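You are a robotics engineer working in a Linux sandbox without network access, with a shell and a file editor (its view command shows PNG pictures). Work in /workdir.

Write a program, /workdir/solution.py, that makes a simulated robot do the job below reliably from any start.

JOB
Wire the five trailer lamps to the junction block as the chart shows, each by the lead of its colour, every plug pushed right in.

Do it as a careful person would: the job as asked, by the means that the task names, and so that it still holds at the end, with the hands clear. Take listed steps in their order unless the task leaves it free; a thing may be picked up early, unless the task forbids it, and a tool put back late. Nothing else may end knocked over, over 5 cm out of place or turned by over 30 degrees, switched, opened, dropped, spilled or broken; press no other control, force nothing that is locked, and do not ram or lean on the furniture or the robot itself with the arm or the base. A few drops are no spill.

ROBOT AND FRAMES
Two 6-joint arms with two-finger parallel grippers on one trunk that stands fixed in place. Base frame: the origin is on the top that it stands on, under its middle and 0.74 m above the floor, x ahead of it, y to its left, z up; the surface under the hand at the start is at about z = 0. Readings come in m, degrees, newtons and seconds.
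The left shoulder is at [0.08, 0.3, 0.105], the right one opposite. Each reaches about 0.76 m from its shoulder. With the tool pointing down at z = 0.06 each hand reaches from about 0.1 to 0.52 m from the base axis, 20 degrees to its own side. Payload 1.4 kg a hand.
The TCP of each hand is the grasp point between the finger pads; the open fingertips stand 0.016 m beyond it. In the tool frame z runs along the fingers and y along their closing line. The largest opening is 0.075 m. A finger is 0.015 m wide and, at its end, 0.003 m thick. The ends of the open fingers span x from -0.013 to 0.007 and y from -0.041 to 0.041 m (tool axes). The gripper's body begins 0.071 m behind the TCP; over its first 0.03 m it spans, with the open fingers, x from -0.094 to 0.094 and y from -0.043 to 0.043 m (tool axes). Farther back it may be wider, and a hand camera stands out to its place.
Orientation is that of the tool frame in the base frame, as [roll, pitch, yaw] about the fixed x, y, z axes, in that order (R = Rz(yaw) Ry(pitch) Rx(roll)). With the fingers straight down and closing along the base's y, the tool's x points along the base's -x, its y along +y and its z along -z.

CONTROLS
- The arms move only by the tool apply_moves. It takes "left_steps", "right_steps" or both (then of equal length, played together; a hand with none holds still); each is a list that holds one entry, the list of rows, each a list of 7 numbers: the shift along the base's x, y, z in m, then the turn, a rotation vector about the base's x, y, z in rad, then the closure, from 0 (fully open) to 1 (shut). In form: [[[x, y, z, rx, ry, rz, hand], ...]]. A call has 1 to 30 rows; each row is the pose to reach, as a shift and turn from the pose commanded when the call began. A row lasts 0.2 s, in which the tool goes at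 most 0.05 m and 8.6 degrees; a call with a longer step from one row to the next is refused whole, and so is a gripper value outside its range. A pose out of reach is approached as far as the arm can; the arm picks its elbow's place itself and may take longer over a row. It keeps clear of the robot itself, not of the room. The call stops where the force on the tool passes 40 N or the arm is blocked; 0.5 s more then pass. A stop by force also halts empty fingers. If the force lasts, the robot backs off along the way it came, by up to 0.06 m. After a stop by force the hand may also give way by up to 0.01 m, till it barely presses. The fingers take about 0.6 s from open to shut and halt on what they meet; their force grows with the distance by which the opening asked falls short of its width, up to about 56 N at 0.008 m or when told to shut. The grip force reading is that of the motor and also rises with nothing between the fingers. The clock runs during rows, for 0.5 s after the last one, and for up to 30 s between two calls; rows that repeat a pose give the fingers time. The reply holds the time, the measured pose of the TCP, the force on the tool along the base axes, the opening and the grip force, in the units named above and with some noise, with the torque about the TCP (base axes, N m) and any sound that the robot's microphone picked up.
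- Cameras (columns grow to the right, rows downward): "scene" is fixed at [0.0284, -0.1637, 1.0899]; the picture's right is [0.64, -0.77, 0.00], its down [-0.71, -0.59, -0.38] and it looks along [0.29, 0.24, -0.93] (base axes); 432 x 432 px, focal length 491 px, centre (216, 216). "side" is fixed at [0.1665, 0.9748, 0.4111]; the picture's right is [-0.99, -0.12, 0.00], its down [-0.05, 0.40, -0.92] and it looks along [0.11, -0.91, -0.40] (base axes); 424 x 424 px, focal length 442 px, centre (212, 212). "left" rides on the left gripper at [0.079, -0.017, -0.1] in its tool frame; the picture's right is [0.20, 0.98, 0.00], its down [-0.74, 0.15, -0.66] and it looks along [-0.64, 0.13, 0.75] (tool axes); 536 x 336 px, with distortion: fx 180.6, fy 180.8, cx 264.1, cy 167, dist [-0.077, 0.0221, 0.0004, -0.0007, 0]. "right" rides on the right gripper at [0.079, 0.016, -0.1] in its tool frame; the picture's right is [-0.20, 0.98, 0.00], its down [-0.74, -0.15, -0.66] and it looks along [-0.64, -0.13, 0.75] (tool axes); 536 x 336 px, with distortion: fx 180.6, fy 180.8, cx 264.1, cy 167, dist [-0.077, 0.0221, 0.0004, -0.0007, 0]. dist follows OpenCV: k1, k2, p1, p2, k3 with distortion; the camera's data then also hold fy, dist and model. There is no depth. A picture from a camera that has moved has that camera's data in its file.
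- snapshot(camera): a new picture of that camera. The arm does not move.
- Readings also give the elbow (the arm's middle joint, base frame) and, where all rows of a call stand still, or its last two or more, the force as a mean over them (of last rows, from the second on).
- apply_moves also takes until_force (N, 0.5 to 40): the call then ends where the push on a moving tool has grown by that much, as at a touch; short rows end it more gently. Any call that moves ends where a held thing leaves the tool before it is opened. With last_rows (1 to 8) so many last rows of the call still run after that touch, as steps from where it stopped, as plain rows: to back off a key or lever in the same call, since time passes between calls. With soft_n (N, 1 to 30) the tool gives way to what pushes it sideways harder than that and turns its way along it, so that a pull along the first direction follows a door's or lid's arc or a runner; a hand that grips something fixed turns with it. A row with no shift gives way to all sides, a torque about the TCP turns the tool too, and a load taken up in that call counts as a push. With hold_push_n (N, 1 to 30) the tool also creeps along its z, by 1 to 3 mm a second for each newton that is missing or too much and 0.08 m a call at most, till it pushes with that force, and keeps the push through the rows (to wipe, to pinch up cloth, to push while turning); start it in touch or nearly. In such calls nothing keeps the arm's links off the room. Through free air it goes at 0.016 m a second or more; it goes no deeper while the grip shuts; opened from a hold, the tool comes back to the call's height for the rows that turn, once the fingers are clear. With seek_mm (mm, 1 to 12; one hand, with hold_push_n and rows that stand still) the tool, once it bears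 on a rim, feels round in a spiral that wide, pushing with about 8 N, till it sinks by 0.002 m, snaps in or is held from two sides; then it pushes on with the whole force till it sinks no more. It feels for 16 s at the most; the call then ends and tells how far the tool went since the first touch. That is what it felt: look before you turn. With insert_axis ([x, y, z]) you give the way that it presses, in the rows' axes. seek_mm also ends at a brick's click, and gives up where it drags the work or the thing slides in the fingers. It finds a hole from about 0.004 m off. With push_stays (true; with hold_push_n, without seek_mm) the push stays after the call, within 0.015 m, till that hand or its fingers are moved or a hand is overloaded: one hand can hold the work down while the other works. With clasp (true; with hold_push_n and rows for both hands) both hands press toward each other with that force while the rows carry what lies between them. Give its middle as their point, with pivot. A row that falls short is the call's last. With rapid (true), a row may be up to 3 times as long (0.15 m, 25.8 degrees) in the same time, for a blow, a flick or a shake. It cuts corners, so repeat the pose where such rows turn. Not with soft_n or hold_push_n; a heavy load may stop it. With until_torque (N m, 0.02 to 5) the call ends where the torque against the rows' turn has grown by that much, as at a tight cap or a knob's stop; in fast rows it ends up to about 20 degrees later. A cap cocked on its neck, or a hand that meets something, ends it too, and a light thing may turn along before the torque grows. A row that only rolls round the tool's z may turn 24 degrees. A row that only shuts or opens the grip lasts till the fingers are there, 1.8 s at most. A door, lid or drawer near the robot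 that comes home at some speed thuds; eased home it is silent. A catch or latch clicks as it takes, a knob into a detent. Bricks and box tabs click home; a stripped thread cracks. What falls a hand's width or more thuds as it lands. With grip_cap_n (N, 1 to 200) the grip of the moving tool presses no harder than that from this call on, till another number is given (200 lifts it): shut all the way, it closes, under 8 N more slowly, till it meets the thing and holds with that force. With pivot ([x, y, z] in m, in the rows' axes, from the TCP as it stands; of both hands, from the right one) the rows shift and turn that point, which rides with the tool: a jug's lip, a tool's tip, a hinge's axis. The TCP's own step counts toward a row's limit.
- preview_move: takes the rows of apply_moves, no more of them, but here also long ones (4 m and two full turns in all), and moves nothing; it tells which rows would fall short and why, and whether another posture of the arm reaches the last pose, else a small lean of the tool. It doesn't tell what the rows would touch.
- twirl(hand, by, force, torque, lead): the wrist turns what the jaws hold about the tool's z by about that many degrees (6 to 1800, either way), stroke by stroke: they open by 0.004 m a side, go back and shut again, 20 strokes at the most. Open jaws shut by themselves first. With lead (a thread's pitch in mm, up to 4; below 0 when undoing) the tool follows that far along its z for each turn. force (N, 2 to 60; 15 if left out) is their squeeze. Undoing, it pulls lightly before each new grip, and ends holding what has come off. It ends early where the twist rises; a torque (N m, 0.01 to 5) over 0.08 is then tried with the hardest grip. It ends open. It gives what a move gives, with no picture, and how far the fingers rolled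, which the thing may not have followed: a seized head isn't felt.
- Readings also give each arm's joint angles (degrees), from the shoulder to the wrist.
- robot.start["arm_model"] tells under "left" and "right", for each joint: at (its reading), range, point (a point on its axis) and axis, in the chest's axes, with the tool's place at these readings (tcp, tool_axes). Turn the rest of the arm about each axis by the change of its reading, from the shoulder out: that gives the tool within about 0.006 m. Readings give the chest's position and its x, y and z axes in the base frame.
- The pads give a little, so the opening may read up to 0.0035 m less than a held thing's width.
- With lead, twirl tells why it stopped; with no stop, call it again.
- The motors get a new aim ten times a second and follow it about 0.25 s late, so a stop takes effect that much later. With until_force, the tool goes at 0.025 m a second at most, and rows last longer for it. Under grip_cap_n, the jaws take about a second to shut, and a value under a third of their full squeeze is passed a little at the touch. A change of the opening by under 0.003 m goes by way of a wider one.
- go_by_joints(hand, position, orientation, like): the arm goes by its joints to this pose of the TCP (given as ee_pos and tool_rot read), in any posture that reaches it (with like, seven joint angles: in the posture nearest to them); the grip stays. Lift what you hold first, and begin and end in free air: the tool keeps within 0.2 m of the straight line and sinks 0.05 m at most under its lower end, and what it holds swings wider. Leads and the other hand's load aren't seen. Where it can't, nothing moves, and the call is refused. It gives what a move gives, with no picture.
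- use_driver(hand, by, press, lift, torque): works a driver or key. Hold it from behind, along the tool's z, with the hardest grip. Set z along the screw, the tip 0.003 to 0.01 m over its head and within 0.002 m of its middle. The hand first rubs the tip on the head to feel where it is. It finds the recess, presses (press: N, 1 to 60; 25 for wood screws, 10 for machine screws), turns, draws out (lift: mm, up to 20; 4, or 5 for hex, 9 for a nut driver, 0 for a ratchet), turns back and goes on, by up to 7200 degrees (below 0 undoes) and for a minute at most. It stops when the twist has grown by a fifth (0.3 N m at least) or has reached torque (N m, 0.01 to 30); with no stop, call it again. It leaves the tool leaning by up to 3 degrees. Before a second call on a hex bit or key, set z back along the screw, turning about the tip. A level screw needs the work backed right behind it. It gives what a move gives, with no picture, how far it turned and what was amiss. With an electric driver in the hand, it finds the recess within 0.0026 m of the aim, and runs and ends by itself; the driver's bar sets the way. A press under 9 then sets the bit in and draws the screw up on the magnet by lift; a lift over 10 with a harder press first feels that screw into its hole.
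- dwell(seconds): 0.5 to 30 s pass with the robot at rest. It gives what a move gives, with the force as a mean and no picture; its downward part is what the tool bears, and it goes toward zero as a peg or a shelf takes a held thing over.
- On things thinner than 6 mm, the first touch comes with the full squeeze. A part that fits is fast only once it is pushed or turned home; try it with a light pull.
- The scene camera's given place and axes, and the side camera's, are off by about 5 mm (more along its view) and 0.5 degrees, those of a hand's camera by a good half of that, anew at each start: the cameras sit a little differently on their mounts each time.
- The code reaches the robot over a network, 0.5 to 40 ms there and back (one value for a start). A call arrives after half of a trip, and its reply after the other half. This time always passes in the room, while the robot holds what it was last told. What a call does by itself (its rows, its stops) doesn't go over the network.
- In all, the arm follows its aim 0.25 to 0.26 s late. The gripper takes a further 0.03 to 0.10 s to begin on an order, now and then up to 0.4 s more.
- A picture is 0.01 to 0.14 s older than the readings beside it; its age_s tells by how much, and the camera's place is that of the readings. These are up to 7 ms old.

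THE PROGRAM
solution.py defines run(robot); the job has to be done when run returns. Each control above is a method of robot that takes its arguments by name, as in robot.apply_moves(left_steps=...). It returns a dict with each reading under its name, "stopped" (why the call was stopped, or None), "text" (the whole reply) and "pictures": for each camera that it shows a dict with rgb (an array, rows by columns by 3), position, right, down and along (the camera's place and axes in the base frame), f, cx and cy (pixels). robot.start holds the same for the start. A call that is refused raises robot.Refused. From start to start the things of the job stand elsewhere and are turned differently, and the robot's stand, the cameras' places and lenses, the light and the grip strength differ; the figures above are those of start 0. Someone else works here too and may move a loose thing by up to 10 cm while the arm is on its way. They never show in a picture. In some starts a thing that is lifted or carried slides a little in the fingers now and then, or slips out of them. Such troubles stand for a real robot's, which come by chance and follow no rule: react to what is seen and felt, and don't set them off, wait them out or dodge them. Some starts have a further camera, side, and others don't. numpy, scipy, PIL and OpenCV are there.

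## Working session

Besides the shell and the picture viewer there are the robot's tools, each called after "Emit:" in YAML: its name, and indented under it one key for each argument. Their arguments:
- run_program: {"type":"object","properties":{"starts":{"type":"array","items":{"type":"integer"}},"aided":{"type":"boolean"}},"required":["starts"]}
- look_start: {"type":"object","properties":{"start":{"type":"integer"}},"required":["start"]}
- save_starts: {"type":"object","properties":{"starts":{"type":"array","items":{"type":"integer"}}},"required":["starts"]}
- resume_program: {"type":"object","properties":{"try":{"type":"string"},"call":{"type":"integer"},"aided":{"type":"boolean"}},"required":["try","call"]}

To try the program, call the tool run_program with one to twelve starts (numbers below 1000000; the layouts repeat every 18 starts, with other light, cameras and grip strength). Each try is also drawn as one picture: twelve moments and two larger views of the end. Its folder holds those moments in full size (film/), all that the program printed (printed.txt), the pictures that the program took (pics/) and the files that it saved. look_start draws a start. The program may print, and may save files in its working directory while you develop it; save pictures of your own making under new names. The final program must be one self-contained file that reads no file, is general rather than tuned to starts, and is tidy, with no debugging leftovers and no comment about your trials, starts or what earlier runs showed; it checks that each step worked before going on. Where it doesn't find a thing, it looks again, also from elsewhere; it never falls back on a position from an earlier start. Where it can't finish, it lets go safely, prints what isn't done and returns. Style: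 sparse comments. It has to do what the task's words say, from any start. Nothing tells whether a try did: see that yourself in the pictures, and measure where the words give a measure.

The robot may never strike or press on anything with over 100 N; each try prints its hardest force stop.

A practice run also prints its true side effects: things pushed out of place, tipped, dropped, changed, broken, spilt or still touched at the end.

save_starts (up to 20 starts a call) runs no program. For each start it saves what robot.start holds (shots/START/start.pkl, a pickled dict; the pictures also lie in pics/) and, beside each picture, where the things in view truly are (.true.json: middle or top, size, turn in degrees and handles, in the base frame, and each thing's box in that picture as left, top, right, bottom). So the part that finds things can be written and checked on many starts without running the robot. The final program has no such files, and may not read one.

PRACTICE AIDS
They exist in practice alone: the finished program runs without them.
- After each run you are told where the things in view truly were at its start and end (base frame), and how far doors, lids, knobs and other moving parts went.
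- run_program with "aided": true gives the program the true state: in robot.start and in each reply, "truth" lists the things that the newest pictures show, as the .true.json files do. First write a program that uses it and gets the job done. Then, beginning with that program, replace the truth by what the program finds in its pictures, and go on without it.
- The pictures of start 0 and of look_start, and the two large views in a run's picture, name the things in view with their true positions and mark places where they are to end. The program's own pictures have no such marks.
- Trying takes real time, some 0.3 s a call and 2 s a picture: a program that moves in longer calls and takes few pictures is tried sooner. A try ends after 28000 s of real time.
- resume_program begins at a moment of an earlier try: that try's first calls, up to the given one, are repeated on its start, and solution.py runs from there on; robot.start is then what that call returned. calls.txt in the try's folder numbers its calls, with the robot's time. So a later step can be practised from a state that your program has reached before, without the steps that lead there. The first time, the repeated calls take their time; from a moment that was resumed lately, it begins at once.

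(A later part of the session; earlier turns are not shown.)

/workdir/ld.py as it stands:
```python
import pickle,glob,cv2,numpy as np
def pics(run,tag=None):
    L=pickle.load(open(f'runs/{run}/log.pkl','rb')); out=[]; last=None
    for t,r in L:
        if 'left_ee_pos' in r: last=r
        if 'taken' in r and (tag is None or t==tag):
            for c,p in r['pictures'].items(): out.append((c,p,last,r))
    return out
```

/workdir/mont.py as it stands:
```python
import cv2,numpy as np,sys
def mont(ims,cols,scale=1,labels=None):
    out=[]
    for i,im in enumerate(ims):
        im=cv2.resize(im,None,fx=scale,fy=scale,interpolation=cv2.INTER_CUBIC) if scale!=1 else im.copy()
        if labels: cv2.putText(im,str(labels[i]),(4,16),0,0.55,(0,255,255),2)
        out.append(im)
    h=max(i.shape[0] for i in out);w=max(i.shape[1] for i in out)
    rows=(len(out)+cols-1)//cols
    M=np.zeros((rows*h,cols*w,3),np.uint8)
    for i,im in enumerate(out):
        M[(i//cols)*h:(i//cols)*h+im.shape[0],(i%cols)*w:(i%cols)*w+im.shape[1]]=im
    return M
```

```bash
cd /workdir; cat src/k_job.py
```

```text
WIRING = {"yellow": ["1", "left tail"], "white": ["2", "plate"], "brown": ["3", "left side"], "green": ["4", "right tail"], "blue": ["5", "right side"]}
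# Offsets (left, up) tried in turn until the pin finds its socket; a pin that comes a little high slides in best.
SEARCH = ((0, 0.001), (0, 0.0035), (0, -0.0015), (0.0025, 0.001), (-0.0025, 0.001))
LADDER = (0.5, 0.64, 0.77, 0.89, 1.0)


def level_lean(held):
    """The lean of the fingers at which this held plug lies level."""
    return LEAN - held.moved(0, attitude(0, LEAN)).pitch


class Job(Site):
    """Takes the plugs one by one and pushes them home."""

    def __init__(self, robot):
        super().__init__(robot)
        self.planner, self.idle = None, 0

    def refind(self, view, grasp, point, axis, reach, plug):
        """The gripping point and direction as this close view shows them, and the plug; or None."""
        colour = grasp.plug.colour
        if not grasp.on_plug:
            point, axis, shown = on_lead(view, colour, point, axis, min(reach, 0.025))
            dbg("on lead", point * 1e3, heading(axis), float(shown))
            return (point, axis, None) if shown > 0.4 else None
        found = [plug for plug in find_plugs(view, colour, lambda spot, _: True, point, (reach, reach)) if plug.score > 0.35]
        for guess in found:
            if guess.axis @ axis > 0.6:
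                pitch = plug.pitch if plug else 0
                if grasp.socket and not plug:
                    free = on_table(view, guess, 0.01, pitch=0, slack=12)
                    pitch = free.pitch * (abs(free.pitch) > 6 and free.score > 0.6)
                plug = on_table(view, guess, 0.01, pitch=pitch)
                plug.view = view
                keep("plug", front=plug.front, axis=plug.axis, colour=colour)
                dbg("refind", plug.at(0.0155) * 1e3, heading(plug.axis), "pitch", plug.pitch, guess.score, plug.score, "true", truth(colour, plug.middle))
                return plug.at(HOLD), unit(plug.axis * [1, 1, 0]), plug
        self.plugs = [plug for plug in self.plugs if plug is not grasp.plug] + found[:1]
        self.phantoms += [] if found else [(colour, grasp.point)]
        return None

    def approach(self, arm, grasp):
        """Brings the open fingers over the lead, looking twice on the way. Gives the pose that grips it, and the plug."""
        if not self.travel(arm, self.planner.hover(grasp), 0.03):
            self.planner.note(grasp, weight=3)
            return None
        point, axis, plug = grasp.point, grasp.axis, None
        for reach, height in ((0.05, 0.034), (0.03, 0.018)):
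            view = arm.look()
            found = self.refind(view, grasp, point, axis, reach, plug)
            if found is None:
                dbg("LOST")
                return None
            point, axis, plug = found
            free = room(view, grasp.plug.colour, point, axis, grasp.radius)
            dbg("room", free * 1e3)
            if plug and (free.min() if grasp.socket else free.max() + self.planner.hemmed_in(plug)) < RADIUS + 0.0035:
                dbg("CROWDED")
                self.planner.crowded += [(plug.colour, grasp.point), (plug.colour, point)]
                return None
            pads = np.clip(free - 0.005, grasp.radius + 0.0015, grasp.radius + (0.005 if grasp.roll else 0.008))
            middle = point + (pads[1] - pads[0]) / 2 * np.cross(Z, axis)
            moved = apart(point, grasp.point) > 0.025 or axis @ grasp.axis < 0.9
            able = grasp.adapt(self.cell, middle, axis, np.clip(LEAN + plug.pitch, 20, 43) if grasp.socket else grasp.lean)
            p, R = grasp.pose(middle, axis, pads.sum())
            if (not able or moved and self.cell.margins(arm.name, p, R)[1] < -0.002
                    or not arm.go((p + height * Z, R), step=0.03, opening=pads.sum(), settle=1)):
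                dbg("UNREACHABLE", able)
                self.planner.note(grasp, point, 3)
                return None
        return p, R, plug

    def straddle(self, arm, grasp, p, R, plug):
        """Lowers the fingers on both sides of the plug, by eye where it shows well, else by touch. Gives the plug."""
        by_eye = not self.planner.failures(plug.colour, arm.name, grasp.point)
        for stage in range(4):
            fit = follow(arm.look(), plug, 0.002 if stage else 0.004)
            keep("plug", front=fit.front, axis=fit.axis, colour=fit.colour)
            if fit.score > 0.45:
                p, plug = p + fit.at(HOLD) - plug.at(HOLD), fit
            axis = unit(plug.axis * [1, 1, 0])
            along, up = (p - arm.p) @ axis, p[2] + 0.001 - arm.p[2]
            dbg("down", stage, "along", along * 1e3, "up", up * 1e3, "pitch", fit.pitch, fit.score, "true", truth(fit.colour, fit.middle))
            if stage and (not by_eye or arm.force[2] > 6):
                up = 0
            if stage == 3 or stage and abs(along) < 0.0025 and abs(up) < 0.0015:
                break
            goal = arm.p + np.clip(along, -0.012, 0.012) * axis + np.clip(up, -0.006, 0.006) * Z if stage else p + 0.001 * Z
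            by_eye = by_eye and (stage or fit.score > 0.55)
            if by_eye:
                arm.go((goal, R), step=0.007, settle=1)
            else:
                arm.touch_down(goal, R, 0.003)
        return plug

    def pick(self, arm, grasp):
        """Takes hold of the lead and lifts it. Gives the plug in the tool's frame, or None."""
        found = self.approach(arm, grasp)
        if found is None:
            return None
        p, R, plug = found
        if grasp.socket:
            plug = self.straddle(arm, grasp, p, R, plug)
        else:
            arm.touch_down(p, R, 0.004 if plug else 0.012)
        sink = (arm.opening / 2 - grasp.radius) * abs(np.sin(np.radians(grasp.roll)))
        arm.play([(arm.aim[0] - (sink + 0.001) * Z, arm.aim[1])] * 3, 0.0)
        self.plugs = [other for other in self.plugs if other.colour != grasp.plug.colour]
        if not grasp.fits(arm.width):
            dbg("BAD WIDTH", arm.width * 1e3)
            return self.let_go(arm)
        held, arm.tether = grasp.plug, self.planner.tether(grasp)
        if plug:
            held, level = plug.moved(-arm.R.T @ arm.p, arm.R.T), arm.R.T @ np.cross(Z, plug.axis)
            held = Plug(plug.colour, held.front - level * held.front[1] / level[1], held.axis - level * held.axis[1] / level[1])
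        self.rise(arm, -0.012 * grasp.axis)
        if not grasp.fits(arm.width):
            dbg("SLIPPED", arm.width * 1e3)
            return self.let_go(arm)
        return held

    def let_go(self, arm):
        arm.grip(max(arm.width + 0.011, 0.018))
        arm.tether = None
        self.rise(arm, -0.007 * toward(angles(arm.R)[0]))

    def lay_down(self, arm, grasp):
        """Brings the lead to its resting place, or back to where it lay, and sets it down."""
        for point, axis in ([grasp.rest] if grasp.rest else []) + [(grasp.point, grasp.axis)]:
            p, R = grasp.pose(point, axis, arm.width)
            trail = 0.0 if grasp.on_plug or self.cell.strain(arm.name, p + 0.045 * axis + 0.025 * Z, R) == np.inf else 0.045
            if arm.width > 0.001 and self.travel(arm, (p + trail * axis + 0.028 * Z, R), step=0.03):
                arm.touch_down(p, R, 0.012)
                break
        self.let_go(arm)

    def guide(self, arm, name, held, R, ahead, left=0.0, up=0.0):
        """Where the pin's tip belongs when it is so far into that socket.

        Outside the socket it keeps to the camera's line of sight, along which its place is least sure.
        """
        ray, axis = R @ ((held.at(-PIN) - arm.eye[0]) * [1, 0, 1]), self.board.R[:, 0]
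        return self.board.world([0, SOCKETS[name] + left, SOCKET_Z + up]) + ahead * (ray / (ray @ axis) if ahead < 0 else axis)

    def before(self, arm, name, held, roll, *place):
        """The pose, as read, that brings the pin's tip to this place, with the plug as level as the arm can hold it."""
        for lean in np.linspace(np.clip(level_lean(held), 26, 49), LEAN, 5):
            R = attitude(self.board.yaw, lean, roll)
            if Posture(arm.name, self.board.socket(name) - R @ held.at(-PIN), R).spare > 5:
                break
        return arm.as_read(self.guide(arm, name, held, R, *place) - R @ held.at(-PIN), R)

    def check_hold(self, arm, held, close=True):
        """Sights the board and the held plug. Gives the plug, where its tip is and whether the board showed."""
        view, features = self.sight(arm, close)
        held = as_held(view, *arm.pose_in(view), held)
        tip = held.moved(*arm.pose_in(view)).at(-PIN)
        keep("held", front=held.front, axis=held.axis, colour=held.colour, p=view.p, R=view.R, tool=arm.pose_in(view))
        dbg("hold", attitude(0, LEAN) @ (held.at(HOLD) - PAD) * 1e3, "lean", level_lean(held), held.score, "tip", (self.board.local(tip) - [0, min(SOCKETS.values(), key=lambda y: abs(y - self.board.local(tip)[1])), SOCKET_Z]) * 1e3, "true", truth(held.colour, arm.p))
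        return held, tip, bool(features)

    def line_up(self, arm, grasp, held, offset):
        """Steers the pin to just short of its socket. Gives the plug as now held, and where its tip is."""
        for _ in range(2):
            lean = np.clip(level_lean(held), 26, 49)
            arm.go(self.before(arm, grasp.socket, held, grasp.entry, -0.017, *offset), step=0.012, settle=1)
            held, tip, _ = self.check_hold(arm, held)
            if abs(np.clip(level_lean(held), 26, 49) - lean) < 4:
                break
        for ahead in (-0.009, -0.0075, -0.006):
            arm.shift(self.guide(arm, grasp.socket, held, arm.R, ahead, *offset) - tip, step=0.008, settle=1)
            held, tip, _ = self.check_hold(arm, held)
            miss = tip - self.guide(arm, grasp.socket, held, arm.R, self.board.local(tip)[0], *offset)
            dbg("aim", miss * 1e3)
            if np.linalg.norm(miss) < 0.0015 or not grasp.fits(arm.width):
                break
        return held, tip

    def insert(self, arm, grasp, held):
        """Carries the held plug to its socket and pushes it home. Tells whether it snapped, and how it is held."""
        name, axis = grasp.socket, self.board.R[:, 0]
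        aside = 0.0 if name.isdigit() else 0.036 * np.sign(0.3 * SIDE[arm.name] - self.board.socket(name)[1])
        dbg("held", attitude(0, LEAN) @ (held.at(HOLD) - PAD) * 1e3, "lean", level_lean(held))
        for place in ((-0.032, aside, 0.002), (-0.02, 0.6 * aside, 0.008), (-0.02, 0.024, 0.028), (-0.02, -0.024, 0.028)):
            if grasp.fits(arm.width) and self.travel(arm, self.before(arm, name, held, grasp.entry, *place), step=0.03):
                held, _, sighted = self.check_hold(arm, held, False)
                if sighted:
                    break
        else:
            return False, held
        for left, up in SEARCH:
            if grasp.fits(arm.width):
                held, tip = self.line_up(arm, grasp, held, (left, up))
            if not grasp.fits(arm.width):
                break
            arm.heard, start, first = "", arm.p, self.board.local(tip)[0]
            arm.slide([self.guide(arm, name, held, arm.R, ahead, left, up * ramp(ahead, 0.008, 0.003)) - tip
                       for ahead in np.arange(first + 0.004, 0.02, 0.004)], axis)
            depth = first + (arm.p - start) @ axis
            dbg("contact", depth * 1e3, arm.heard)
            if depth > -0.004:
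                arm.push(axis, arm.p + arm.R @ held.front, LADDER)
            if "snap" in arm.heard:
                return True, held
            dbg("MISS", left, up, "true", truth(held.colour, arm.p))
            arm.shift(-0.012 * axis, step=0.005)
        return False, held

    def press_home(self, arm, name):
        """Takes a plug that is in its socket by the barrel again, and pushes it. Tells whether that was done."""
        colour, roll, along = self.board.filled[name], self.planner.entries[arm.name, name][1], attitude(0, LEAN)[0]
        held, axis = Plug(colour, PAD + (HOLD + 0.002) * along, along), self.board.R[:, 0]
        if not any(self.travel(arm, self.before(arm, name, held, roll, 0.0, left, 0.045), 0.026) and self.sight(arm)[1]
                   for left in (0.0, 0.025, -0.025)):
            return False
        arm.go(self.before(arm, name, held, roll, 0.004, 0.0, 0.022), step=0.012, settle=1)
        gap = self.gap([self.sight(arm, close=True)[0]], name, colour)
        dbg("PRESS", name, gap)
        if gap is not None and gap > 0.012:
            del self.board.filled[name]
            return False
        gap = 0.002 if gap is None else gap
        arm.go(self.before(arm, name, held, roll, PIN - max(gap, 0)), step=0.008, settle=1)
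        arm.heard = ""
        arm.grip(0.0)
        gripped = 0.0108 < arm.width < 0.014
        if gripped:
            arm.push(axis, arm.p + arm.R @ held.front, LADDER[2:] if gap > 0.002 else [0.85])
        elif arm.width < 0.006:
            del self.board.filled[name]
        self.let_go(arm)
        dbg("pressed", gripped, "true", truth(colour, arm.p))
        return gripped

    def press_all(self):
        """Pushes every plug once more, since pulls on the leads draw them out a little. Gives those in doubt."""
        left = list(SOCKETS)
        for choice in (min, min, max):
            for hand, arm in self.arms.items():
                for name in left[::-SIDE[hand]]:
                    costs = {other: self.planner.entries[other, name][0] for other in HANDS}
                    if name in self.board.filled and costs[hand] < np.inf and hand == choice(costs, key=costs.get):
                        if self.press_home(arm, name):
                            left.remove(name)
                self.park(arm)
            if len(self.board.filled) < len(SOCKETS):
                break
        return left

    def carry_out(self, grasp):
        arm, colour, name = self.arms[grasp.hand], grasp.plug.colour, grasp.socket
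        dbg("GRASP", colour, grasp.hand, "behind", grasp.behind, grasp.point * 1e3, heading(grasp.axis), "flip", grasp.flip, "lean", grasp.lean, "roll", grasp.roll, "->", grasp.socket or (grasp.rest[0] * 1e3, heading(grasp.rest[1])), "entry", grasp.entry, "cost", float(grasp.cost))
        held = self.pick(arm, grasp)
        self.idle += 1
        if held and not name:
            self.lay_down(arm, grasp)
        elif held:
            snapped, held = self.insert(arm, grasp, held)
            if not snapped and grasp.fits(arm.width):
                dbg("NOT IN")
                self.planner.misses.append((arm.name, name))
                grasp.lean = np.clip(level_lean(held), 20, 45)
                found = self.planner.resting_place(grasp, grasp.plug.at(0.2), name, Bench(self.views, self.board))
                grasp.rest = found and found[:2]
                self.lay_down(arm, grasp)
            else:
                self.let_go(arm)
                view, features = self.sight(arm, close=True)
                keep("seat", colour=colour, p=view.p, R=view.R, name=name)
                gap = self.gap([view] if features else [], name, colour)
                dbg("HOME" if snapped else "DROPPED", name, colour, gap, "true", truth(colour, arm.p))
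                if gap != np.inf and (snapped or gap is not None):
                    self.board.filled[name], self.phantoms, self.idle = colour, [], 0
        if self.idle:
            self.planner.note(grasp)
        self.park(arm)

    def review(self):
        """Looks at every socket, notes which hold their plugs and pushes home what stands far out."""
        for arm in self.arms.values():
            arm.popped = False
        views = [view for view, _ in self.tour()]
        for colour, names in self.wiring.items():
            for name in names:
                gap = self.gap(views, name, colour)
                dbg("REVIEW", name, gap)
                if gap == np.inf:
                    self.board.filled.pop(name, None)
                elif gap is not None:
                    self.board.filled[name] = colour
                    if gap > 0.0045:
                        arm = self.arms[min(HANDS, key=lambda hand: self.planner.entries[hand, name])]
                        self.press_home(arm, name)
                        self.park(arm)

    def next_grasp(self):
        self.overview()
        grasp = self.planner.choose(self.plugs, self.open_sockets(), self.views)
        if grasp is None or self.idle % 5 == 4:
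            dbg("SCAN")
            self.scan()
            grasp = self.planner.choose(self.plugs + self.stand_ins(), self.open_sockets(), self.views)
        return grasp

    def disturbed(self):
        """Whether a plug was heard to come out since the sockets were last looked at."""
        return any(arm.popped for arm in self.arms.values())

    def work(self):
        """Does the job. Gives what is left undone."""
        if not self.survey():
            return "the board or the chart could not be made out, so nothing is wired"
        self.planner, stuck = Planner(self.cell), 0
        for _ in range(70):
            if self.disturbed():
                self.review()
            if len(self.board.filled) == len(SOCKETS):
                doubtful = self.press_all()
                if len(self.board.filled) == len(SOCKETS) and not self.disturbed():
                    return doubtful and "could not press on the plugs in " + ", ".join(doubtful)
                continue
            grasp = self.next_grasp()
            if grasp:
                self.carry_out(grasp)
            elif stuck < 4:
                stuck += 1
                self.review()
            else:
                break
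        missing = [f"{colour} to {name}" for colour, names in self.open_sockets().items() for name in names]
        return ", ".join(missing) or "a plug may not be right in"


def run(robot):
    job = Job(robot)
    left = job.work()
    keep("board", origin=job.board.origin, yaw=job.board.yaw, labels=job.board.labels)
    print(f"Not done: {left}." if left else "All ten plugs are in.")
```

```bash
cd /workdir; cat dv.py; ls runs | tail -15; ls runs/$(ls runs | tail -1)
```

```text
import os,glob
os.environ['OPENBLAS_NUM_THREADS']='1'
def source(): return ''.join(open(f).read() for f in sorted(glob.glob('/workdir/src/[a-y]_*.py')))
exec(compile(source(),'core','exec'))
from mont import mont
def dbg(*a): print(*a)
def keep(*a,**k): pass
def truth(*a): return None
from ld import pics
import pickle,json
np.set_printoptions(precision=2,suppress=True,linewidth=200)
BGR=dict(yellow=(0,255,255),white=(255,255,255),brown=(40,90,200),green=(0,220,0),blue=(255,90,0),red=(200,0,200),orange=(0,140,255))
def seg(v):
    return np.clip(sum(v.mask(c)[...,None]*np.array(BGR[c]) for c in BGR),0,255).astype(np.uint8)
def bgr(v): return np.clip(v.rgb[:,:,::-1],0,255).astype(np.uint8).copy()
def rpy(a): return Rotation.from_euler('xyz',a,degrees=True).as_matrix()
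def hview(h,p,L):
    v=View(p); v.tcp=np.array(L[h+'_ee_pos']); v.tool=rpy(L[h+'_tool_rot']); v.hide_gripper(v.tcp,v.tool,L[h+'_width']); return v
class Run:
    def __init__(s,name):
        s.dir=glob.glob(f'/workdir/runs/{name}*')[0] if not os.path.isdir(f'/workdir/runs/{name}') else f'/workdir/runs/{name}'
        s.L=pickle.load(open(s.dir+'/log.pkl','rb')); s.shots={}; s.keeps={}; s.calls={}; last=None
        for kind,n,a,r in s.L:
            if kind=='keep': s.keeps.setdefault(n,[]).append((a,r)); continue
            s.calls[n]=(kind,a,r)
            if 'left_ee_pos' in r: last=r
            if kind=='snapshot': s.shots[n]=(a['camera'],r,last)
        s.files=dict(zip(sorted(s.shots),sorted((f for f in glob.glob(s.dir+'/pics/*.png') if '/000_' not in f),key=lambda f:int(os.path.basename(f).split('_')[0]))))
        assert all(s.shots[n][0] in f for n,f in s.files.items())
    def view(s,n):
        c,r,L=s.shots[n]; p=dict(r['pictures'][c]); p['rgb']=cv2.imread(s.files[n])[:,:,::-1]
        v=hview(c,p,L) if c in HANDS else View(p); v.cam=c; v.truth=r.get('truth'); v.L=L; return v
def crop(v,box=(190,90,340,230),k=4,plugs=(),flip=True,label=None):
    x0,y0,x1,y1=box; im=cv2.resize(bgr(v)[y0:y1,x0:x1],None,fx=k,fy=k,interpolation=cv2.INTER_CUBIC)
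    for p in plugs:
        for u in v.project(p.outline(v.p,(v.p-p.middle)@p.axis<0)[0]): cv2.circle(im,tuple(np.round((u-[x0,y0]+0.5)*k-0.5).astype(int)),1,(0,0,255),-1)
    if flip: im=im[::-1,::-1].copy()
    if label is not None: cv2.putText(im,str(label),(4,18),0,0.6,(0,255,255),2)
    return im
007_start6
007_start8
007_start9
008_start0
008_start1
008_start10
008_start11
008_start14
008_start15
008_start17
008_start2
008_start3
008_start5
008_start7
008_start8
calls.txt
dbg.txt
film
film.png
log.pkl
pics
printed.txt
solution.py
```

```bash
cd /workdir; for s in 3 8; do echo == $s; grep -E "GRASP|HOME|MISS|NOT IN|LOST|CROWDED|UNREACH|BAD|SLIPPED|DROPPED|SCAN|NO ROUTE|DETOUR|HOOKED|REFUSED|passed|blocked| pop" runs/008_start$s/dbg.txt | cut -c1-170; done
```

```text
== 3
[24] GRASP brown left behind 0.017 [ 336.3 -123.3 6.5] -95.455 flip 0 lean 35 roll 0 -> 3 entry 0 cost 0.000
[51] HOME 3 brown 0.001 true (416 100 34) tilt 89
[56] GRASP green left behind 0.017 [336.7 325.3 6.5] 84.195 flip 0 lean 35 roll 0 -> 4 entry 0 cost 0.000
[60] LOST
[65] GRASP blue left behind 0.017 [377.9 361. 6.5] 89.100 flip 0 lean 35 roll 0 -> 5 entry 0 cost 0.000
[69] LOST
[74] GRASP yellow right behind 0.017 [ 354.9 -330.6 6.5] -94.970 flip 0 lean 35 roll 0 -> 1 entry 20 cost 0.667
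[78] LOST
[83] GRASP white left behind 0.017 [182.2 412.5 6.5] 86.948 flip 0 lean 35 roll 9 -> 2 entry 0 cost 0.318
[113] HOME 2 white 0.001 true (416 140 34) tilt 89
[118] GRASP white left behind 0.017 [ 158.3 -187.1 6.5] -79.094 flip 0 lean 35 roll 0 -> plate entry 0 cost 0.000
[153] MISS 0 0.001 true (397 -88 43) tilt 92
[174] MISS 0 0.004 true (404 -86 32) tilt 103
[197] MISS 0 -0.002 true (411 -85 29) tilt 103
[218] MISS 0.003 0.001 true (411 -85 29) tilt 102
[240] MISS -0.003 0.001 true (406 -87 28) tilt 89
[241] NOT IN
[254] GRASP white right behind 0.017 [ 210.3 -132.7 6.5] -44.235 flip 0 lean 35 roll 0 -> plate entry 0 cost 0.718
[288] MISS 0 0.001 true (406 -84 34) tilt 99
[296] MISS 0 0.004 true (407 -84 42) tilt 102
[307] MISS 0 -0.002 true (408 -85 34) tilt 90
[322] MISS 0.003 0.001 true (408 -85 34) tilt 90
[330] MISS -0.003 0.001 true (408 -85 34) tilt 90
[331] NOT IN
[345] GRASP green left behind 0.017 [337.1 325.3 6.5] 83.800 flip 0 lean 35 roll 0 -> 4 entry 0 cost 2.000
[349] LOST
[354] GRASP blue left behind 0.017 [ 275.1 -193.7 6.5] -101.249 flip 0 lean 35 roll 0 -> right side entry -28 cost 0.933
[386] HOME right side blue 0.001 true (415 -205 33) tilt 94
[391] GRASP blue left behind 0.017 [359.6 330.8 6.5] 80.658 flip 0 lean 35 roll 0 -> 5 entry 0 cost 0.000
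[417] HOME 5 blue 0.001 true (415 20 34) tilt 89
[422] GRASP white left behind 0.017 [ 189.9 -171.3 6.5] -41.999 flip 0 lean 35 roll 0 -> plate entry 0 cost 0.800
[450] MISS 0 0.001 true (413 -85 35) tilt 88
[459] MISS 0 0.004 true (407 -85 35) tilt 87
[476] HOME plate white 0.001 true (414 -85 34) tilt 90
[481] GRASP brown left behind 0.017 [369.8 477.2 6.5] 98.870 flip 0 lean 35 roll 0 -> left side entry 0 cost 0.000
[501] MISS 0 0.001 true (409 285 35) tilt 88
[508] MISS 0 0.004 true (408 285 34) tilt 90
[522] HOME left side brown 0.002 true (414 285 33) tilt 92
[527] GRASP yellow left behind 0.017 [394.4 255.3 6.5] 93.730 flip 0 lean 20 roll 0 -> (array([320. , 420. , 6.5]), 80.0) entry 0 cost 2.809
[551] GRASP yellow left behind 0.017 [ 359.4 -173.  6.5] -86.509 flip 0 lean 35 roll 0 -> 1 entry 0 cost 0.000
[555] LOST
[560] GRASP yellow left behind 0.017 [ 359.3 -172.9 6.5] -86.835 flip 0 lean 35 roll 0 -> 1 entry 0 cost 2.000
[564] LOST
[569] GRASP yellow left behind 0.017 [324.7 417. 6.5] 82.405 flip 0 lean 35 roll 0 -> left tail entry 0 cost 0.000
[603] HOME left tail yellow 0.002 true (416 410 34) tilt 90
[608] GRASP green right behind 0.017 [ 403.2 -241.9 6.5] -101.074 flip 0 lean 10 roll 14 -> (array([ 320. , -300. , 6.5]), -59.99999999999999) entry 0 cost 3.404
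[612] LOST
[617] GRASP green right behind 0.017 [ 398. -257.9 6.5] 80.255 flip 0 lean 35 roll -9 -> right tail entry 0 cost 2.494
[619] LOST
[624] GRASP green right behind 0.124 [ 404. -134.7 2.3] -86.034 flip 180 lean 10 roll -14 -> (array([ 240. , -400. , 2.3]), 44.28580698553419) entry 0 cost 5.757
[654] GRASP yellow left behind 0.017 [354.8 -91.8 6.5] -75.709 flip 0 lean 35 roll 9 -> 1 entry 0 cost 1.344
[656] LOST
[661] SCAN
[695] GRASP yellow left behind 0.017 [ 353.8 -119.1 6.5] -68.580 flip 0 lean 35 roll 17 -> 1 entry 0 cost 0.706
[697] CROWDED
[702] GRASP green right behind 0.017 [ 233.2 -348.6 6.5] -83.286 flip 0 lean 35 roll 0 -> right tail entry 0 cost 0.000
[706] LOST
[711] GRASP green right behind 0.017 [310.1 57.4 6.5] 70.386 flip 0 lean 35 roll 0 -> 4 entry 0 cost 0.000
[713] CROWDED
[718] GRASP yellow left behind 0.124 [326.3 -3. 2.3] -83.824 flip 0 lean 5 roll 0 -> (array([340. , 320. , 2.3]), -88.88666415006149) entry 0 cost 5.468
[744] GRASP yellow left behind 0.017 [373.1 175.7 6.5] -78.144 flip 0 lean 35 roll 9 -> 1 entry 0 cost 0.349
[748] LOST
[753] SCAN
[787] GRASP yellow left behind 0.017 [373.2 177.2 6.5] -87.846 flip 180 lean 5 roll 0 -> (array([280. , 240. , 6.5]), 59.99999999999999) entry 0 cost 4.564
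[814] GRASP green right behind 0.017 [ 222.9 -290.6 6.5] 103.856 flip 0 lean 5 roll 0 -> (array([ 320. , -300. , 6.5]), -59.99999999999999) entry 0 cost 0.909
[839] GRASP green right behind 0.017 [ 320.1 -293.4 6.5] -109.771 flip 180 lean 5 roll 0 -> (array([ 320. , -260. , 6.5]), -59.99999999999999) entry 0 cost 1.114
[865] GRASP green right behind 0.017 [ 343.5 -186.1 6.5] 76.308 flip 0 lean 35 roll -9 -> 4 entry 0 cost 0.379
[867] LOST
[872] GRASP yellow left behind 0.017 [318.6 251.6 6.5] 149.464 flip 180 lean 5 roll 0 -> (array([280. , 420. , 6.5]), 100.0) entry 0 cost 1.730
[897] SCAN
[931] GRASP green right behind 0.017 [ 326.4 -273.  6.5] -95.964 flip 0 lean 5 roll 0 -> (array([ 280. , -360. , 6.5]), -80.0) entry 0 cost 1.303
[955] GRASP yellow left behind 0.017 [297.6 370.1 6.5] 125.206 flip 0 lean 5 roll 0 -> (array([320. , 480. , 6.5]), 80.0) entry 0 cost 1.482
[980] GRASP yellow left behind 0.017 [332. 426.9 6.5] 98.966 flip 0 lean 35 roll -17 -> 1 entry 0 cost 1.058
[984] LOST
[989] GRASP yellow left behind 0.017 [332.1 427.2 6.5] 99.068 flip 0 lean 35 roll -17 -> 1 entry 0 cost 3.096
[1021] MISS 0 0.001 true (413 180 35) tilt 87
[1038] MISS 0 0.004 true (413 180 36) tilt 86
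[1058] HOME 1 yellow 0.001 true (416 180 34) tilt 92
[1063] GRASP green right behind 0.017 [ 284.6 -343.  6.5] -114.569 flip 0 lean 5 roll 0 -> (array([ 320. , -320. , 6.5]), -40.0) entry 0 cost 0.895
[1089] GRASP green right behind 0.017 [ 303.9 -306.2 6.5] -111.110 flip 0 lean 5 roll 0 -> (array([ 320. , -400. , 6.5]), -59.99999999999999) entry 0 cost 0.981
[1114] GRASP green right behind 0.017 [ 313.8 -384.  6.5] -97.925 flip 0 lean 35 roll 0 -> right tail entry 0 cost 0.000
[1144] HOME right tail green 0.001 true (416 -330 34) tilt 89
[1149] GRASP green right behind 0.065 [295.6 18.9 2.3] 63.422 flip 0 lean 5 roll 0 -> (array([ 260. , -260. , 2.3]), 79.80631946763394) entry 0 cost 3.012
[1177] GRASP green right behind 0.017 [ 281.2 -248.4 6.5] -20.538 flip 0 lean 35 roll 0 -> 4 entry 0 cost 0.144
[1179] LOST
[1184] GRASP green left behind 0.017 [ 280.1 -249.5 6.5] -22.184 flip 0 lean 35 roll -17 -> 4 entry 0 cost 1.367
[1186] LOST
[1191] GRASP green right behind 0.017 [ 286. -273.5 6.5] -28.565 flip 0 lean 35 roll 0 -> 4 entry 0 cost 0.098
[1193] LOST
[1198] SCAN
[1232] GRASP green right behind 0.017 [ 287.1 -273.6 6.5] -29.153 flip 0 lean 35 roll 0 -> 4 entry 0 cost 2.070
[1234] LOST
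[1239] GRASP green right behind 0.084 [ 306.4 -282.3 2.3] 146.408 flip 180 lean 5 roll 0 -> (array([ 220. , -380. , 2.3]), 57.092034489529794) entry 0 cost 5.524
[1255]  mv r 6 [-24.4 -37.8 -13. ] [0. 0. 0.] -> t1651.0 [ 228.1 -380. 33. ] F [-0.1 1.1 0.5] w2.5 pop
[1282] GRASP green right behind 0.017 [ 337.7 -336.  6.5] 43.611 flip 0 lean 35 roll 0 -> right tail entry 0 cost 0.000
[1312] HOME right tail green 0.001 true (416 -330 34) tilt 91
[1317] GRASP green right behind 0.017 [ 298.9 -217.3 6.5] -2.401 flip 0 lean 35 roll 0 -> 4 entry 0 cost 0.035
[1345] HOME 4 green 0.001 true (416 59 34) tilt 89
== 8
[10] travel left NO ROUTE
[24] GRASP blue right behind 0.017 [215.4 202.6 6.5] 101.970 flip 0 lean 35 roll 0 -> 5 entry 0 cost 0.000
[55] HOME 5 blue 0.001 true (315 -30 35) tilt 88
[60] GRASP brown left behind 0.017 [273.2 327.1 6.5] 94.120 flip 0 lean 35 roll 0 -> left side entry 0 cost 0.295
[72] travel left NO ROUTE
[91] HOME left side brown 0.002 true (315 235 33) tilt 94
[96] GRASP brown right behind 0.017 [ 294.8 -265.1 6.5] -80.550 flip 0 lean 35 roll 9 -> 3 entry 0 cost 0.826
[124] HOME 3 brown 0.001 true (315 50 35) tilt 87
[129] GRASP yellow left behind 0.017 [205.6 374.6 6.5] 90.479 flip 0 lean 35 roll 0 -> left tail entry 0 cost 0.110
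[133] LOST
[138] GRASP yellow left behind 0.017 [205.2 373.8 6.5] 89.692 flip 0 lean 35 roll 0 -> left tail entry 0 cost 2.135
[160] travel left NO ROUTE
[178] HOME left tail yellow 0.001 true (315 359 34) tilt 90
[183] GRASP blue right behind 0.017 [ 176.8 -411.1 6.5] -97.929 flip 0 lean 35 roll -9 -> right side entry 0 cost 0.440
[193] travel right NO ROUTE
[213] MISS 0 0.001 true (307 -258 35) tilt 102
[231] MISS 0 0.004 true (307 -257 33) tilt 106
[248] MISS 0 -0.002 true (307 -253 42) tilt 104
[264] MISS 0.003 0.001 true (307 -255 37) tilt 108
[282] MISS -0.003 0.001 true (307 -257 34) tilt 108
[283] NOT IN
[297] GRASP blue right behind 0.017 [ 248.7 -415.5 6.5] -80.289 flip 0 lean 35 roll 0 -> right side entry 0 cost 0.940
[309] travel right NO ROUTE
[328] HOME right side blue 0.001 true (315 -255 32) tilt 95
[333] GRASP yellow left behind 0.017 [ 190.6 -184.6 6.5] -84.230 flip 0 lean 35 roll 0 -> 1 entry 0 cost 0.000
[366] HOME 1 yellow 0.001 true (315 130 35) tilt 88
[371] GRASP green right behind 0.017 [120.8 204.1 6.5] 83.320 flip 0 lean 35 roll 0 -> 4 entry 0 cost 0.790
[373] CROWDED
[378] GRASP green right behind 0.017 [ 128.9 -389.4 6.5] -88.492 flip 0 lean 35 roll -17 -> right tail entry 0 cost 1.985
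[380] UNREACHABLE False
[385] GRASP white right behind 0.265 [100. 157.7 2.3] 89.450 flip 0 lean 20 roll 0 -> (array([ 240. , -120. , 2.3]), 102.9934787263498) entry 0 cost 5.440
[412] GRASP white right behind 0.017 [154.1 98.3 6.5] 111.132 flip 0 lean 35 roll 0 -> 2 entry 0 cost 0.000
[440] HOME 2 white 0.000 true (316 90 35) tilt 88
[445] GRASP green left behind 0.245 [ 121.4 -163.8 2.3] -84.248 flip 0 lean 20 roll 0 -> (array([160. , -40. , 2.3]), -95.04627375253406) entry 0 cost 8.301
[469] GRASP white left behind 0.017 [228.8 57.1 6.5] -144.743 flip 0 lean 5 roll 0 -> (array([ 220. , -120. , 6.5]), 0.0) entry 0 cost 1.946
[472] LOST
[478] GRASP green left behind 0.105 [ 148.8 -178.9 2.3] -102.205 flip 0 lean 20 roll 0 -> (array([240. , -60. , 2.3]), -118.40724817700624) entry 0 cost 9.000
[503] GRASP green right behind 0.017 [ 232.4 -204.4 6.5] -109.332 flip 180 lean 5 roll 0 -> (array([ 220. , -340. , 6.5]), -80.0) entry 0 cost 1.336
[528] SCAN
[562] GRASP green right behind 0.017 [ 222.8 -358.9 6.5] -88.550 flip 0 lean 35 roll 0 -> right tail entry 0 cost 0.000
[590] MISS 0 0.001 true (307 -381 33) tilt 106
[606] MISS 0 0.004 true (307 -382 34) tilt 107
[624] MISS 0 -0.002 true (306 -380 33) tilt 106
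[641] MISS 0.003 0.001 true (307 -377 37) tilt 110
[660] HOME right tail green 0.001 true (316 -380 34) tilt 90
[665] GRASP white left behind 0.017 [183.8 -33.6 6.5] -114.056 flip 0 lean 35 roll 9 -> plate entry 0 cost 0.618
[668] LOST
[674] GRASP green right behind 0.017 [ 92.3 125.9 6.5] 98.919 flip 0 lean 35 roll 0 -> 4 entry 0 cost 0.000
[705] HOME 4 green 0.001 true (315 10 35) tilt 88
[710] SCAN
[744] GRASP white left behind 0.017 [ 170.2 -170.4 6.5] -125.336 flip 0 lean 35 roll 17 -> plate entry 0 cost 1.225
[747] LOST
[753] SCAN
[787] GRASP white left behind 0.017 [185.9 -35. 6.5] -112.962 flip 0 lean 35 roll 9 -> plate entry 0 cost 2.618
[790] LOST
[796] SCAN
[830] GRASP white right behind 0.017 [178.4 -35.3 6.5] -115.236 flip 180 lean 5 roll 0 -> (array([ 240. , -180. , 6.5]), -40.0) entry 0 cost 4.014
[832] LOST
[837] SCAN
[871] GRASP white right behind 0.017 [ 314.5 -602.8 6.5] -165.453 flip 180 lean 10 roll -14 -> (array([ 240. , -180. , 6.5]), 100.0) entry 0 cost 5.565
[873] LOST
[878] SCAN
[912] GRASP white right behind 0.017 [246.4 52.3 6.5] -135.339 flip 180 lean 5 roll 0 -> (array([ 220. , -180. , 6.5]), -40.0) entry 0 cost 4.061
[914] LOST
[919] GRASP white right behind 0.017 [241.8 30.4 6.5] 137.127 flip 0 lean 10 roll -14 -> (array([ 220. , -160. , 6.5]), -20.0) entry 0 cost 2.626
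[922] LOST
[928] SCAN
[962] GRASP white left behind 0.017 [ 171.6 -171.5 6.5] -126.686 flip 0 lean 20 roll 0 -> (array([ 240. , -160. , 6.5]), -40.0) entry 0 cost 4.101
[965] LOST
[971] SCAN
[1005] GRASP white right behind 0.065 [163.2 -4.5 2.3] -41.175 flip 180 lean 5 roll 0 -> (array([ 220. , -240. , 2.3]), 101.15456541091483) entry 0 cost 4.894
[1033] GRASP white right behind 0.017 [152.2 -39.9 6.5] 131.592 flip 0 lean 35 roll 0 -> plate entry 0 cost 0.000
[1036] CROWDED
[1042] SCAN
[1076] GRASP white left behind 0.017 [157.4 -30. 6.5] 131.322 flip 180 lean 5 roll 0 -> (array([220. , 240. , 6.5]), 59.99999999999999) entry 0 cost 7.028
[1103] GRASP white right behind 0.017 [213.3 216.9 6.5] 67.305 flip 0 lean 35 roll 0 -> plate entry 0 cost 0.000
[1125] MISS 0 0.001 true (297 -134 43) tilt 80
[1132] MISS 0 0.004 true (299 -135 42) tilt 84
[1139] MISS 0 -0.002 true (298 -134 38) tilt 84
[1149] MISS 0.003 0.001 true (298 -132 38) tilt 84
[1156] MISS -0.003 0.001 true (300 -137 39) tilt 88
[1157] NOT IN
[1171] GRASP white left behind 0.017 [191.5 -94. 6.5] -32.757 flip 0 lean 35 roll -17 -> plate entry 0 cost 1.644
[1198] HOME plate white 0.001 true (316 -135 35) tilt 88
```

```bash
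cd /workdir; for s in 0 1 2 3 5 7 8 10 11 14 15 17; do echo == $s; grep -B7 "LOST" runs/008_start$s/dbg.txt | grep -E "GRASP|refind|LOST|on lead|room" | cut -c1-150 | awk '{printf "%s%s", $0, ($0 ~ /LOST/ ? "\n" : " | ")}' | sed -E 's/behind 0.017 //; s/flip.*roll [-0-9]+ ->/->/; s/entry [-0-9]+ cost [0-9.]+//' | cut -c1-230; done
```

```text
== 0
== 1
[448] GRASP green right [ 319.6 -243.7 6.5] -61.664 -> right tail  | [450] refind [ 325. -259.3 2.3] -57.328 pitch 7.898 1.000 1.000 true (318 -252 7) tilt 90 | [450] room [25. 25.] | [452] LOST
[457] GRASP green right [ 320.9 -243.7 6.5] -62.547 -> right tail  | [459] refind [ 324.1 -256.7 5.6] -58.544 pitch 1.569 1.000 1.000 true (318 -252 7) tilt 90 | [459] room [25. 25.] | [461] LOST
[527] GRASP green right [ 209.8 -239.6 6.5] -47.693 -> right tail  | [529] refind [ 218.9 -241.1 8. ] -44.179 pitch 1.858 1.000 1.000 true (211 -244 7) tilt 90 | [529] room [25. 25.] | [531] LOST
== 2
[328] GRASP white right [264.9 -61.8 6.5] -32.576 -> plate  | [330] refind [279.5 -84.1 2.4] -30.951 pitch -0.308 0.595 0.901 true (267 -65 7) tilt 89 | [330] room [25. 25.] | [332] LOST
[683] GRASP yellow left [340.6 111.8 6.5] 57.848 -> left tail  | [685] refind [340.6 138.9 -2.2] 55.769 pitch -1.638 0.549 1.000 true (342 118 7) tilt 90 | [685] room [25. 12.5] | [687] LOST
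[692] GRASP yellow left [340.6 111.7 6.5] 57.564 -> left tail  | [694] LOST
== 3
[56] GRASP green left [336.7 325.3 6.5] 84.195 -> 4  | [58] refind [333.3 340.7 -1.9] 84.685 pitch 1.391 1.000 1.000 true (333 328 7) tilt 90 | [58] room [25. 25.] | [60] LOST
[65] GRASP blue left [377.9 361. 6.5] 89.100 -> 5  | [67] refind [364.5 398.5 1.4] 83.194 pitch 1.193 0.983 1.000 true (364 387 7) tilt 90 | [67] room [11.5 25. ] | [69] LOST
[74] GRASP yellow right [ 354.9 -330.6 6.5] -94.970 -> 1  | [76] refind [ 350. -346.7 -1.8] -94.746 pitch -0.327 0.967 0.967 true (350 -337 7) tilt 90 | [76] room [25. 25.] | [78] LOST
[345] GRASP green left [337.1 325.3 6.5] 83.800 -> 4  | [347] refind [333.7 342.8 -3.2] 84.697 pitch 1.028 1.000 1.000 true (333 328 7) tilt 90 | [347] room [25. 25.] | [349] LOST
[551] GRASP yellow left [ 359.4 -173.  6.5] -86.509 -> 1  | [553] refind [ 357.1 -185.9 8.7] -86.336 pitch 0.070 1.000 1.000 true (357 -171 7) tilt 90 | [553] room [25. 25.] | [555] LOST
[560] GRASP yellow left [ 359.3 -172.9 6.5] -86.835 -> 1  | [562] refind [ 357.3 -186.1 8.6] -86.534 pitch 0.768 1.000 1.000 true (357 -171 7) tilt 90 | [562] room [25. 25.] | [564] LOST
[608] GRASP green right [ 403.2 -241.9 6.5] -101.074 -> (array([ 320. , -300. , 6.5]), -59.99999999999999) entry 0 | [610] refind [ 399.5 -256.7 -4.2] -98.200 pitch 0.990 0.869 1.000 true (396 -251 7) tilt 90 | [610] room [25. 25.
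[617] GRASP green right [ 398. -257.9 6.5] 80.255 -> right tail  | [619] LOST
[654] GRASP yellow left [354.8 -91.8 6.5] -75.709 -> 1  | [656] LOST
[702] GRASP green right [ 233.2 -348.6 6.5] -83.286 -> right tail  | [704] refind [ 238.5 -367.6 -9.9] -95.859 pitch 0.396 0.360 0.285 true (219 -289 7) tilt 90 | [704] room [25. 25.] | [706] LOST
[744] GRASP yellow left [373.1 175.7 6.5] -78.144 -> 1  | [746] refind [372.8 165.6 4. ] -85.226 pitch -1.379 1.000 1.000 true (368 174 7) tilt 88 | [746] room [20.5 25. ] | [748] LOST
[865] GRASP green right [ 343.5 -186.1 6.5] 76.308 -> 4  | [867] LOST
[980] GRASP yellow left [332. 426.9 6.5] 98.966 -> 1  | [982] refind [326.1 440.9 3.2] 95.702 pitch -1.487 0.967 0.933 true (327 426 8) tilt 86 | [982] room [25. 25.] | [984] LOST
[1177] GRASP green right [ 281.2 -248.4 6.5] -20.538 -> 4  | [1179] LOST
[1184] GRASP green left [ 280.1 -249.5 6.5] -22.184 -> 4  | [1186] LOST
[1191] GRASP green right [ 286. -273.5 6.5] -28.565 -> 4  | [1193] LOST
[1232] GRASP green right [ 287.1 -273.6 6.5] -29.153 -> 4  | [1234] LOST
== 5
[57] GRASP yellow right [ 362.2 -405.  6.5] -87.104 -> 1  | [59] refind [ 360.2 -425.5 1. ] -91.954 pitch 0.242 1.000 1.000 true (357 -408 7) tilt 90 | [59] room [25. 25.] | [61] LOST
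[885] GRASP white left [ 331.3 -227.6 6.5] -7.958 -> plate  | [887] refind [ 339.1 -227.8 13.9] -5.108 pitch -10.322 0.556 0.786 true (338 -231 10) tilt 76 | [887] room [25. 25.] | [889] LOST
[920] GRASP yellow left [329.9 241.9 6.5] 58.973 -> left tail  | [922] refind [330.3 255.4 -2.8] 61.010 pitch -2.441 1.000 1.000 true (327 245 7) tilt 90 | [922] room [25. 25.] | [924] LOST
[965] GRASP white right [ 402.6 -124.8 6.5] 123.060 -> (array([ 240. , -360. , 6.5]), -100.0)  | [967] LOST
== 7
[193] GRASP white left [281.7 347.7 6.5] 83.237 -> 2  | [195] refind [279. 350.6 1.3] 79.005 pitch 0.832 0.879 0.938 true (281 352 7) tilt 90 | [195] room [25. 25.] | [197] LOST
[315] GRASP yellow left [308.8 249.2 6.5] 75.725 -> left tail  | [317] refind [300.2 255.4 -3. ] 75.453 pitch -2.016 0.967 0.933 true (306 256 7) tilt 90 | [317] room [25. 25.] | [319] LOST
[394] GRASP green right [ 302.8 -296.  6.5] -58.091 -> right tail  | [396] refind [ 302.7 -309.9 -1.3] -59.953 pitch 1.101 1.000 1.000 true (300 -299 7) tilt 90 | [396] room [25. 25.] | [398] LOST
[403] GRASP green right [ 303.6 -295.6 6.5] -57.853 -> right tail  | [405] refind [ 302. -309.3 -0.2] -59.895 pitch 0.934 1.000 1.000 true (300 -299 7) tilt 90 | [405] room [25. 25.] | [407] LOST
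[515] GRASP white left behind 0.084 [251. 284.9 2.3] 70.302 -> (array([280. , 100. , 2.3]), 89.66066458878069)  | [518] on lead [254.8 283.6 2.3] 65.302 0.331 | [518] LOST
[629] GRASP green right [337.6 -57.8 6.5] 37.550 -> 4  | [631] refind [341.8 -60. -1.6] 34.032 pitch 1.342 0.969 0.938 true (335 -60 7) tilt 90 | [631] room [25. 25.] | [633] LOST
== 8
[129] GRASP yellow left [205.6 374.6 6.5] 90.479 -> left tail  | [131] refind [214.8 390.2 3.2] 93.298 pitch 0.338 1.000 1.000 true (205 379 7) tilt 90 | [131] room [25. 25.] | [133] LOST
[469] GRASP white left [228.8 57.1 6.5] -144.743 -> (array([ 220. , -120. , 6.5]), 0.0)  | [472] LOST
[665] GRASP white left [183.8 -33.6 6.5] -114.056 -> plate  | [668] LOST
[744] GRASP white left [ 170.2 -170.4 6.5] -125.336 -> plate  | [747] LOST
[787] GRASP white left [185.9 -35. 6.5] -112.962 -> plate  | [790] LOST
[830] GRASP white right [178.4 -35.3 6.5] -115.236 -> (array([ 240. , -180. , 6.5]), -40.0)  | [832] LOST
[871] GRASP white right [ 314.5 -602.8 6.5] -165.453 -> (array([ 240. , -180. , 6.5]), 100.0)  | [873] LOST
[912] GRASP white right [246.4 52.3 6.5] -135.339 -> (array([ 220. , -180. , 6.5]), -40.0)  | [914] LOST
[919] GRASP white right [241.8 30.4 6.5] 137.127 -> (array([ 220. , -160. , 6.5]), -20.0)  | [922] LOST
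[962] GRASP white left [ 171.6 -171.5 6.5] -126.686 -> (array([ 240. , -160. , 6.5]), -40.0)  | [965] LOST
== 10
[439] GRASP yellow left [319.9 422.6 6.5] -46.371 -> left tail  | [441] refind [328.2 419.5 4.3] -48.852 pitch 0.215 0.999 1.000 true (317 419 7) tilt 90 | [441] room [25. 25.] | [443] LOST
[448] GRASP brown left behind 0.284 [308.5 104.9 2.3] -62.333 -> (array([240. , 360. , 2.3]), -69.64817934952735)  | [450] on lead [299.4 100.1 2.3] -67.333 0.331 | [450] LOST
[490] GRASP yellow left [319. 422.4 6.5] -46.307 -> left tail  | [492] refind [328.1 419.6 4.4] -48.822 pitch 0.417 1.000 1.000 true (317 419 7) tilt 90 | [492] room [25. 25.] | [494] LOST
[527] GRASP brown left [345.9 179.2 6.5] -82.908 -> 3  | [529] LOST
[534] GRASP yellow left [348.3 450. 6.5] -38.972 -> left tail  | [536] refind [349.5 476.3 5.7] -26.908 pitch 1.224 1.000 1.000 true (340 473 7) tilt 90 | [536] room [25. 25.] | [538] LOST
[780] GRASP brown left behind 0.265 [309.5 204.2 2.3] -12.589 -> (array([220. , 420. , 2.3]), -61.860084406015815)  | [782] on lead [304. 179.8 2.3] -42.589 0.111 | [782] LOST
[848] GRASP brown left behind 0.284 [288.7 209.1 2.3] -64.994 -> (array([240. , 380. , 2.3]), -61.682843396167144)  | [850] on lead [266.7 198.8 2.3] -59.994 0.232 | [850] LOST
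[875] GRASP brown left behind 0.265 [327.7 236.3 2.3] -36.155 -> (array([220. , 420. , 2.3]), -61.87248653352769)  | [877] on lead [312.9 216.1 2.3] -66.155 0.000 | [877] LOST
== 11
[24] GRASP white left [399. 174.1 6.5] 33.871 -> 2  | [26] LOST
[309] GRASP green left [232. 293.8 6.5] 84.093 -> 4  | [311] refind [221.7 303.1 -2.3] 81.609 pitch 0.625 1.000 1.000 true (229 297 7) tilt 90 | [311] room [25. 25.] | [313] LOST
[386] GRASP green left [233.5 294. 6.5] 85.449 -> 4  | [388] refind [220.8 304.7 -3.2] 82.002 pitch -0.615 0.983 1.000 true (229 297 7) tilt 90 | [388] room [25. 25.] | [390] LOST
== 14
[128] GRASP blue right [248.7 230.8 6.5] 94.111 -> 5  | [130] LOST
[346] GRASP green right [169.2 87.1 6.5] 105.326 -> 4  | [348] LOST
[353] GRASP blue right [248.8 223. 6.5] 89.345 -> 5  | [355] LOST
== 15
[356] GRASP yellow left [326.2 413.5 6.5] 111.984 -> left tail  | [359] refind [308.6 428.2 1. ] 103.856 pitch 0.998 0.967 0.938 true (318 415 8) tilt 85 | [359] room [25. 25.] | [361] LOST
[366] GRASP yellow left [ 392.2 -161.7 6.5] -101.689 -> 1  | [369] refind [ 388.2 -179.4 4.4] -95.769 pitch 0.161 1.000 1.000 true (384 -170 7) tilt 90 | [369] room [25. 25.] | [371] LOST
== 17
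[398] GRASP white left [ 207.7 -230.8 6.5] -74.303 -> plate  | [400] LOST
[463] GRASP white left [ 206.8 -232.  6.5] -70.046 -> plate  | [465] LOST
```

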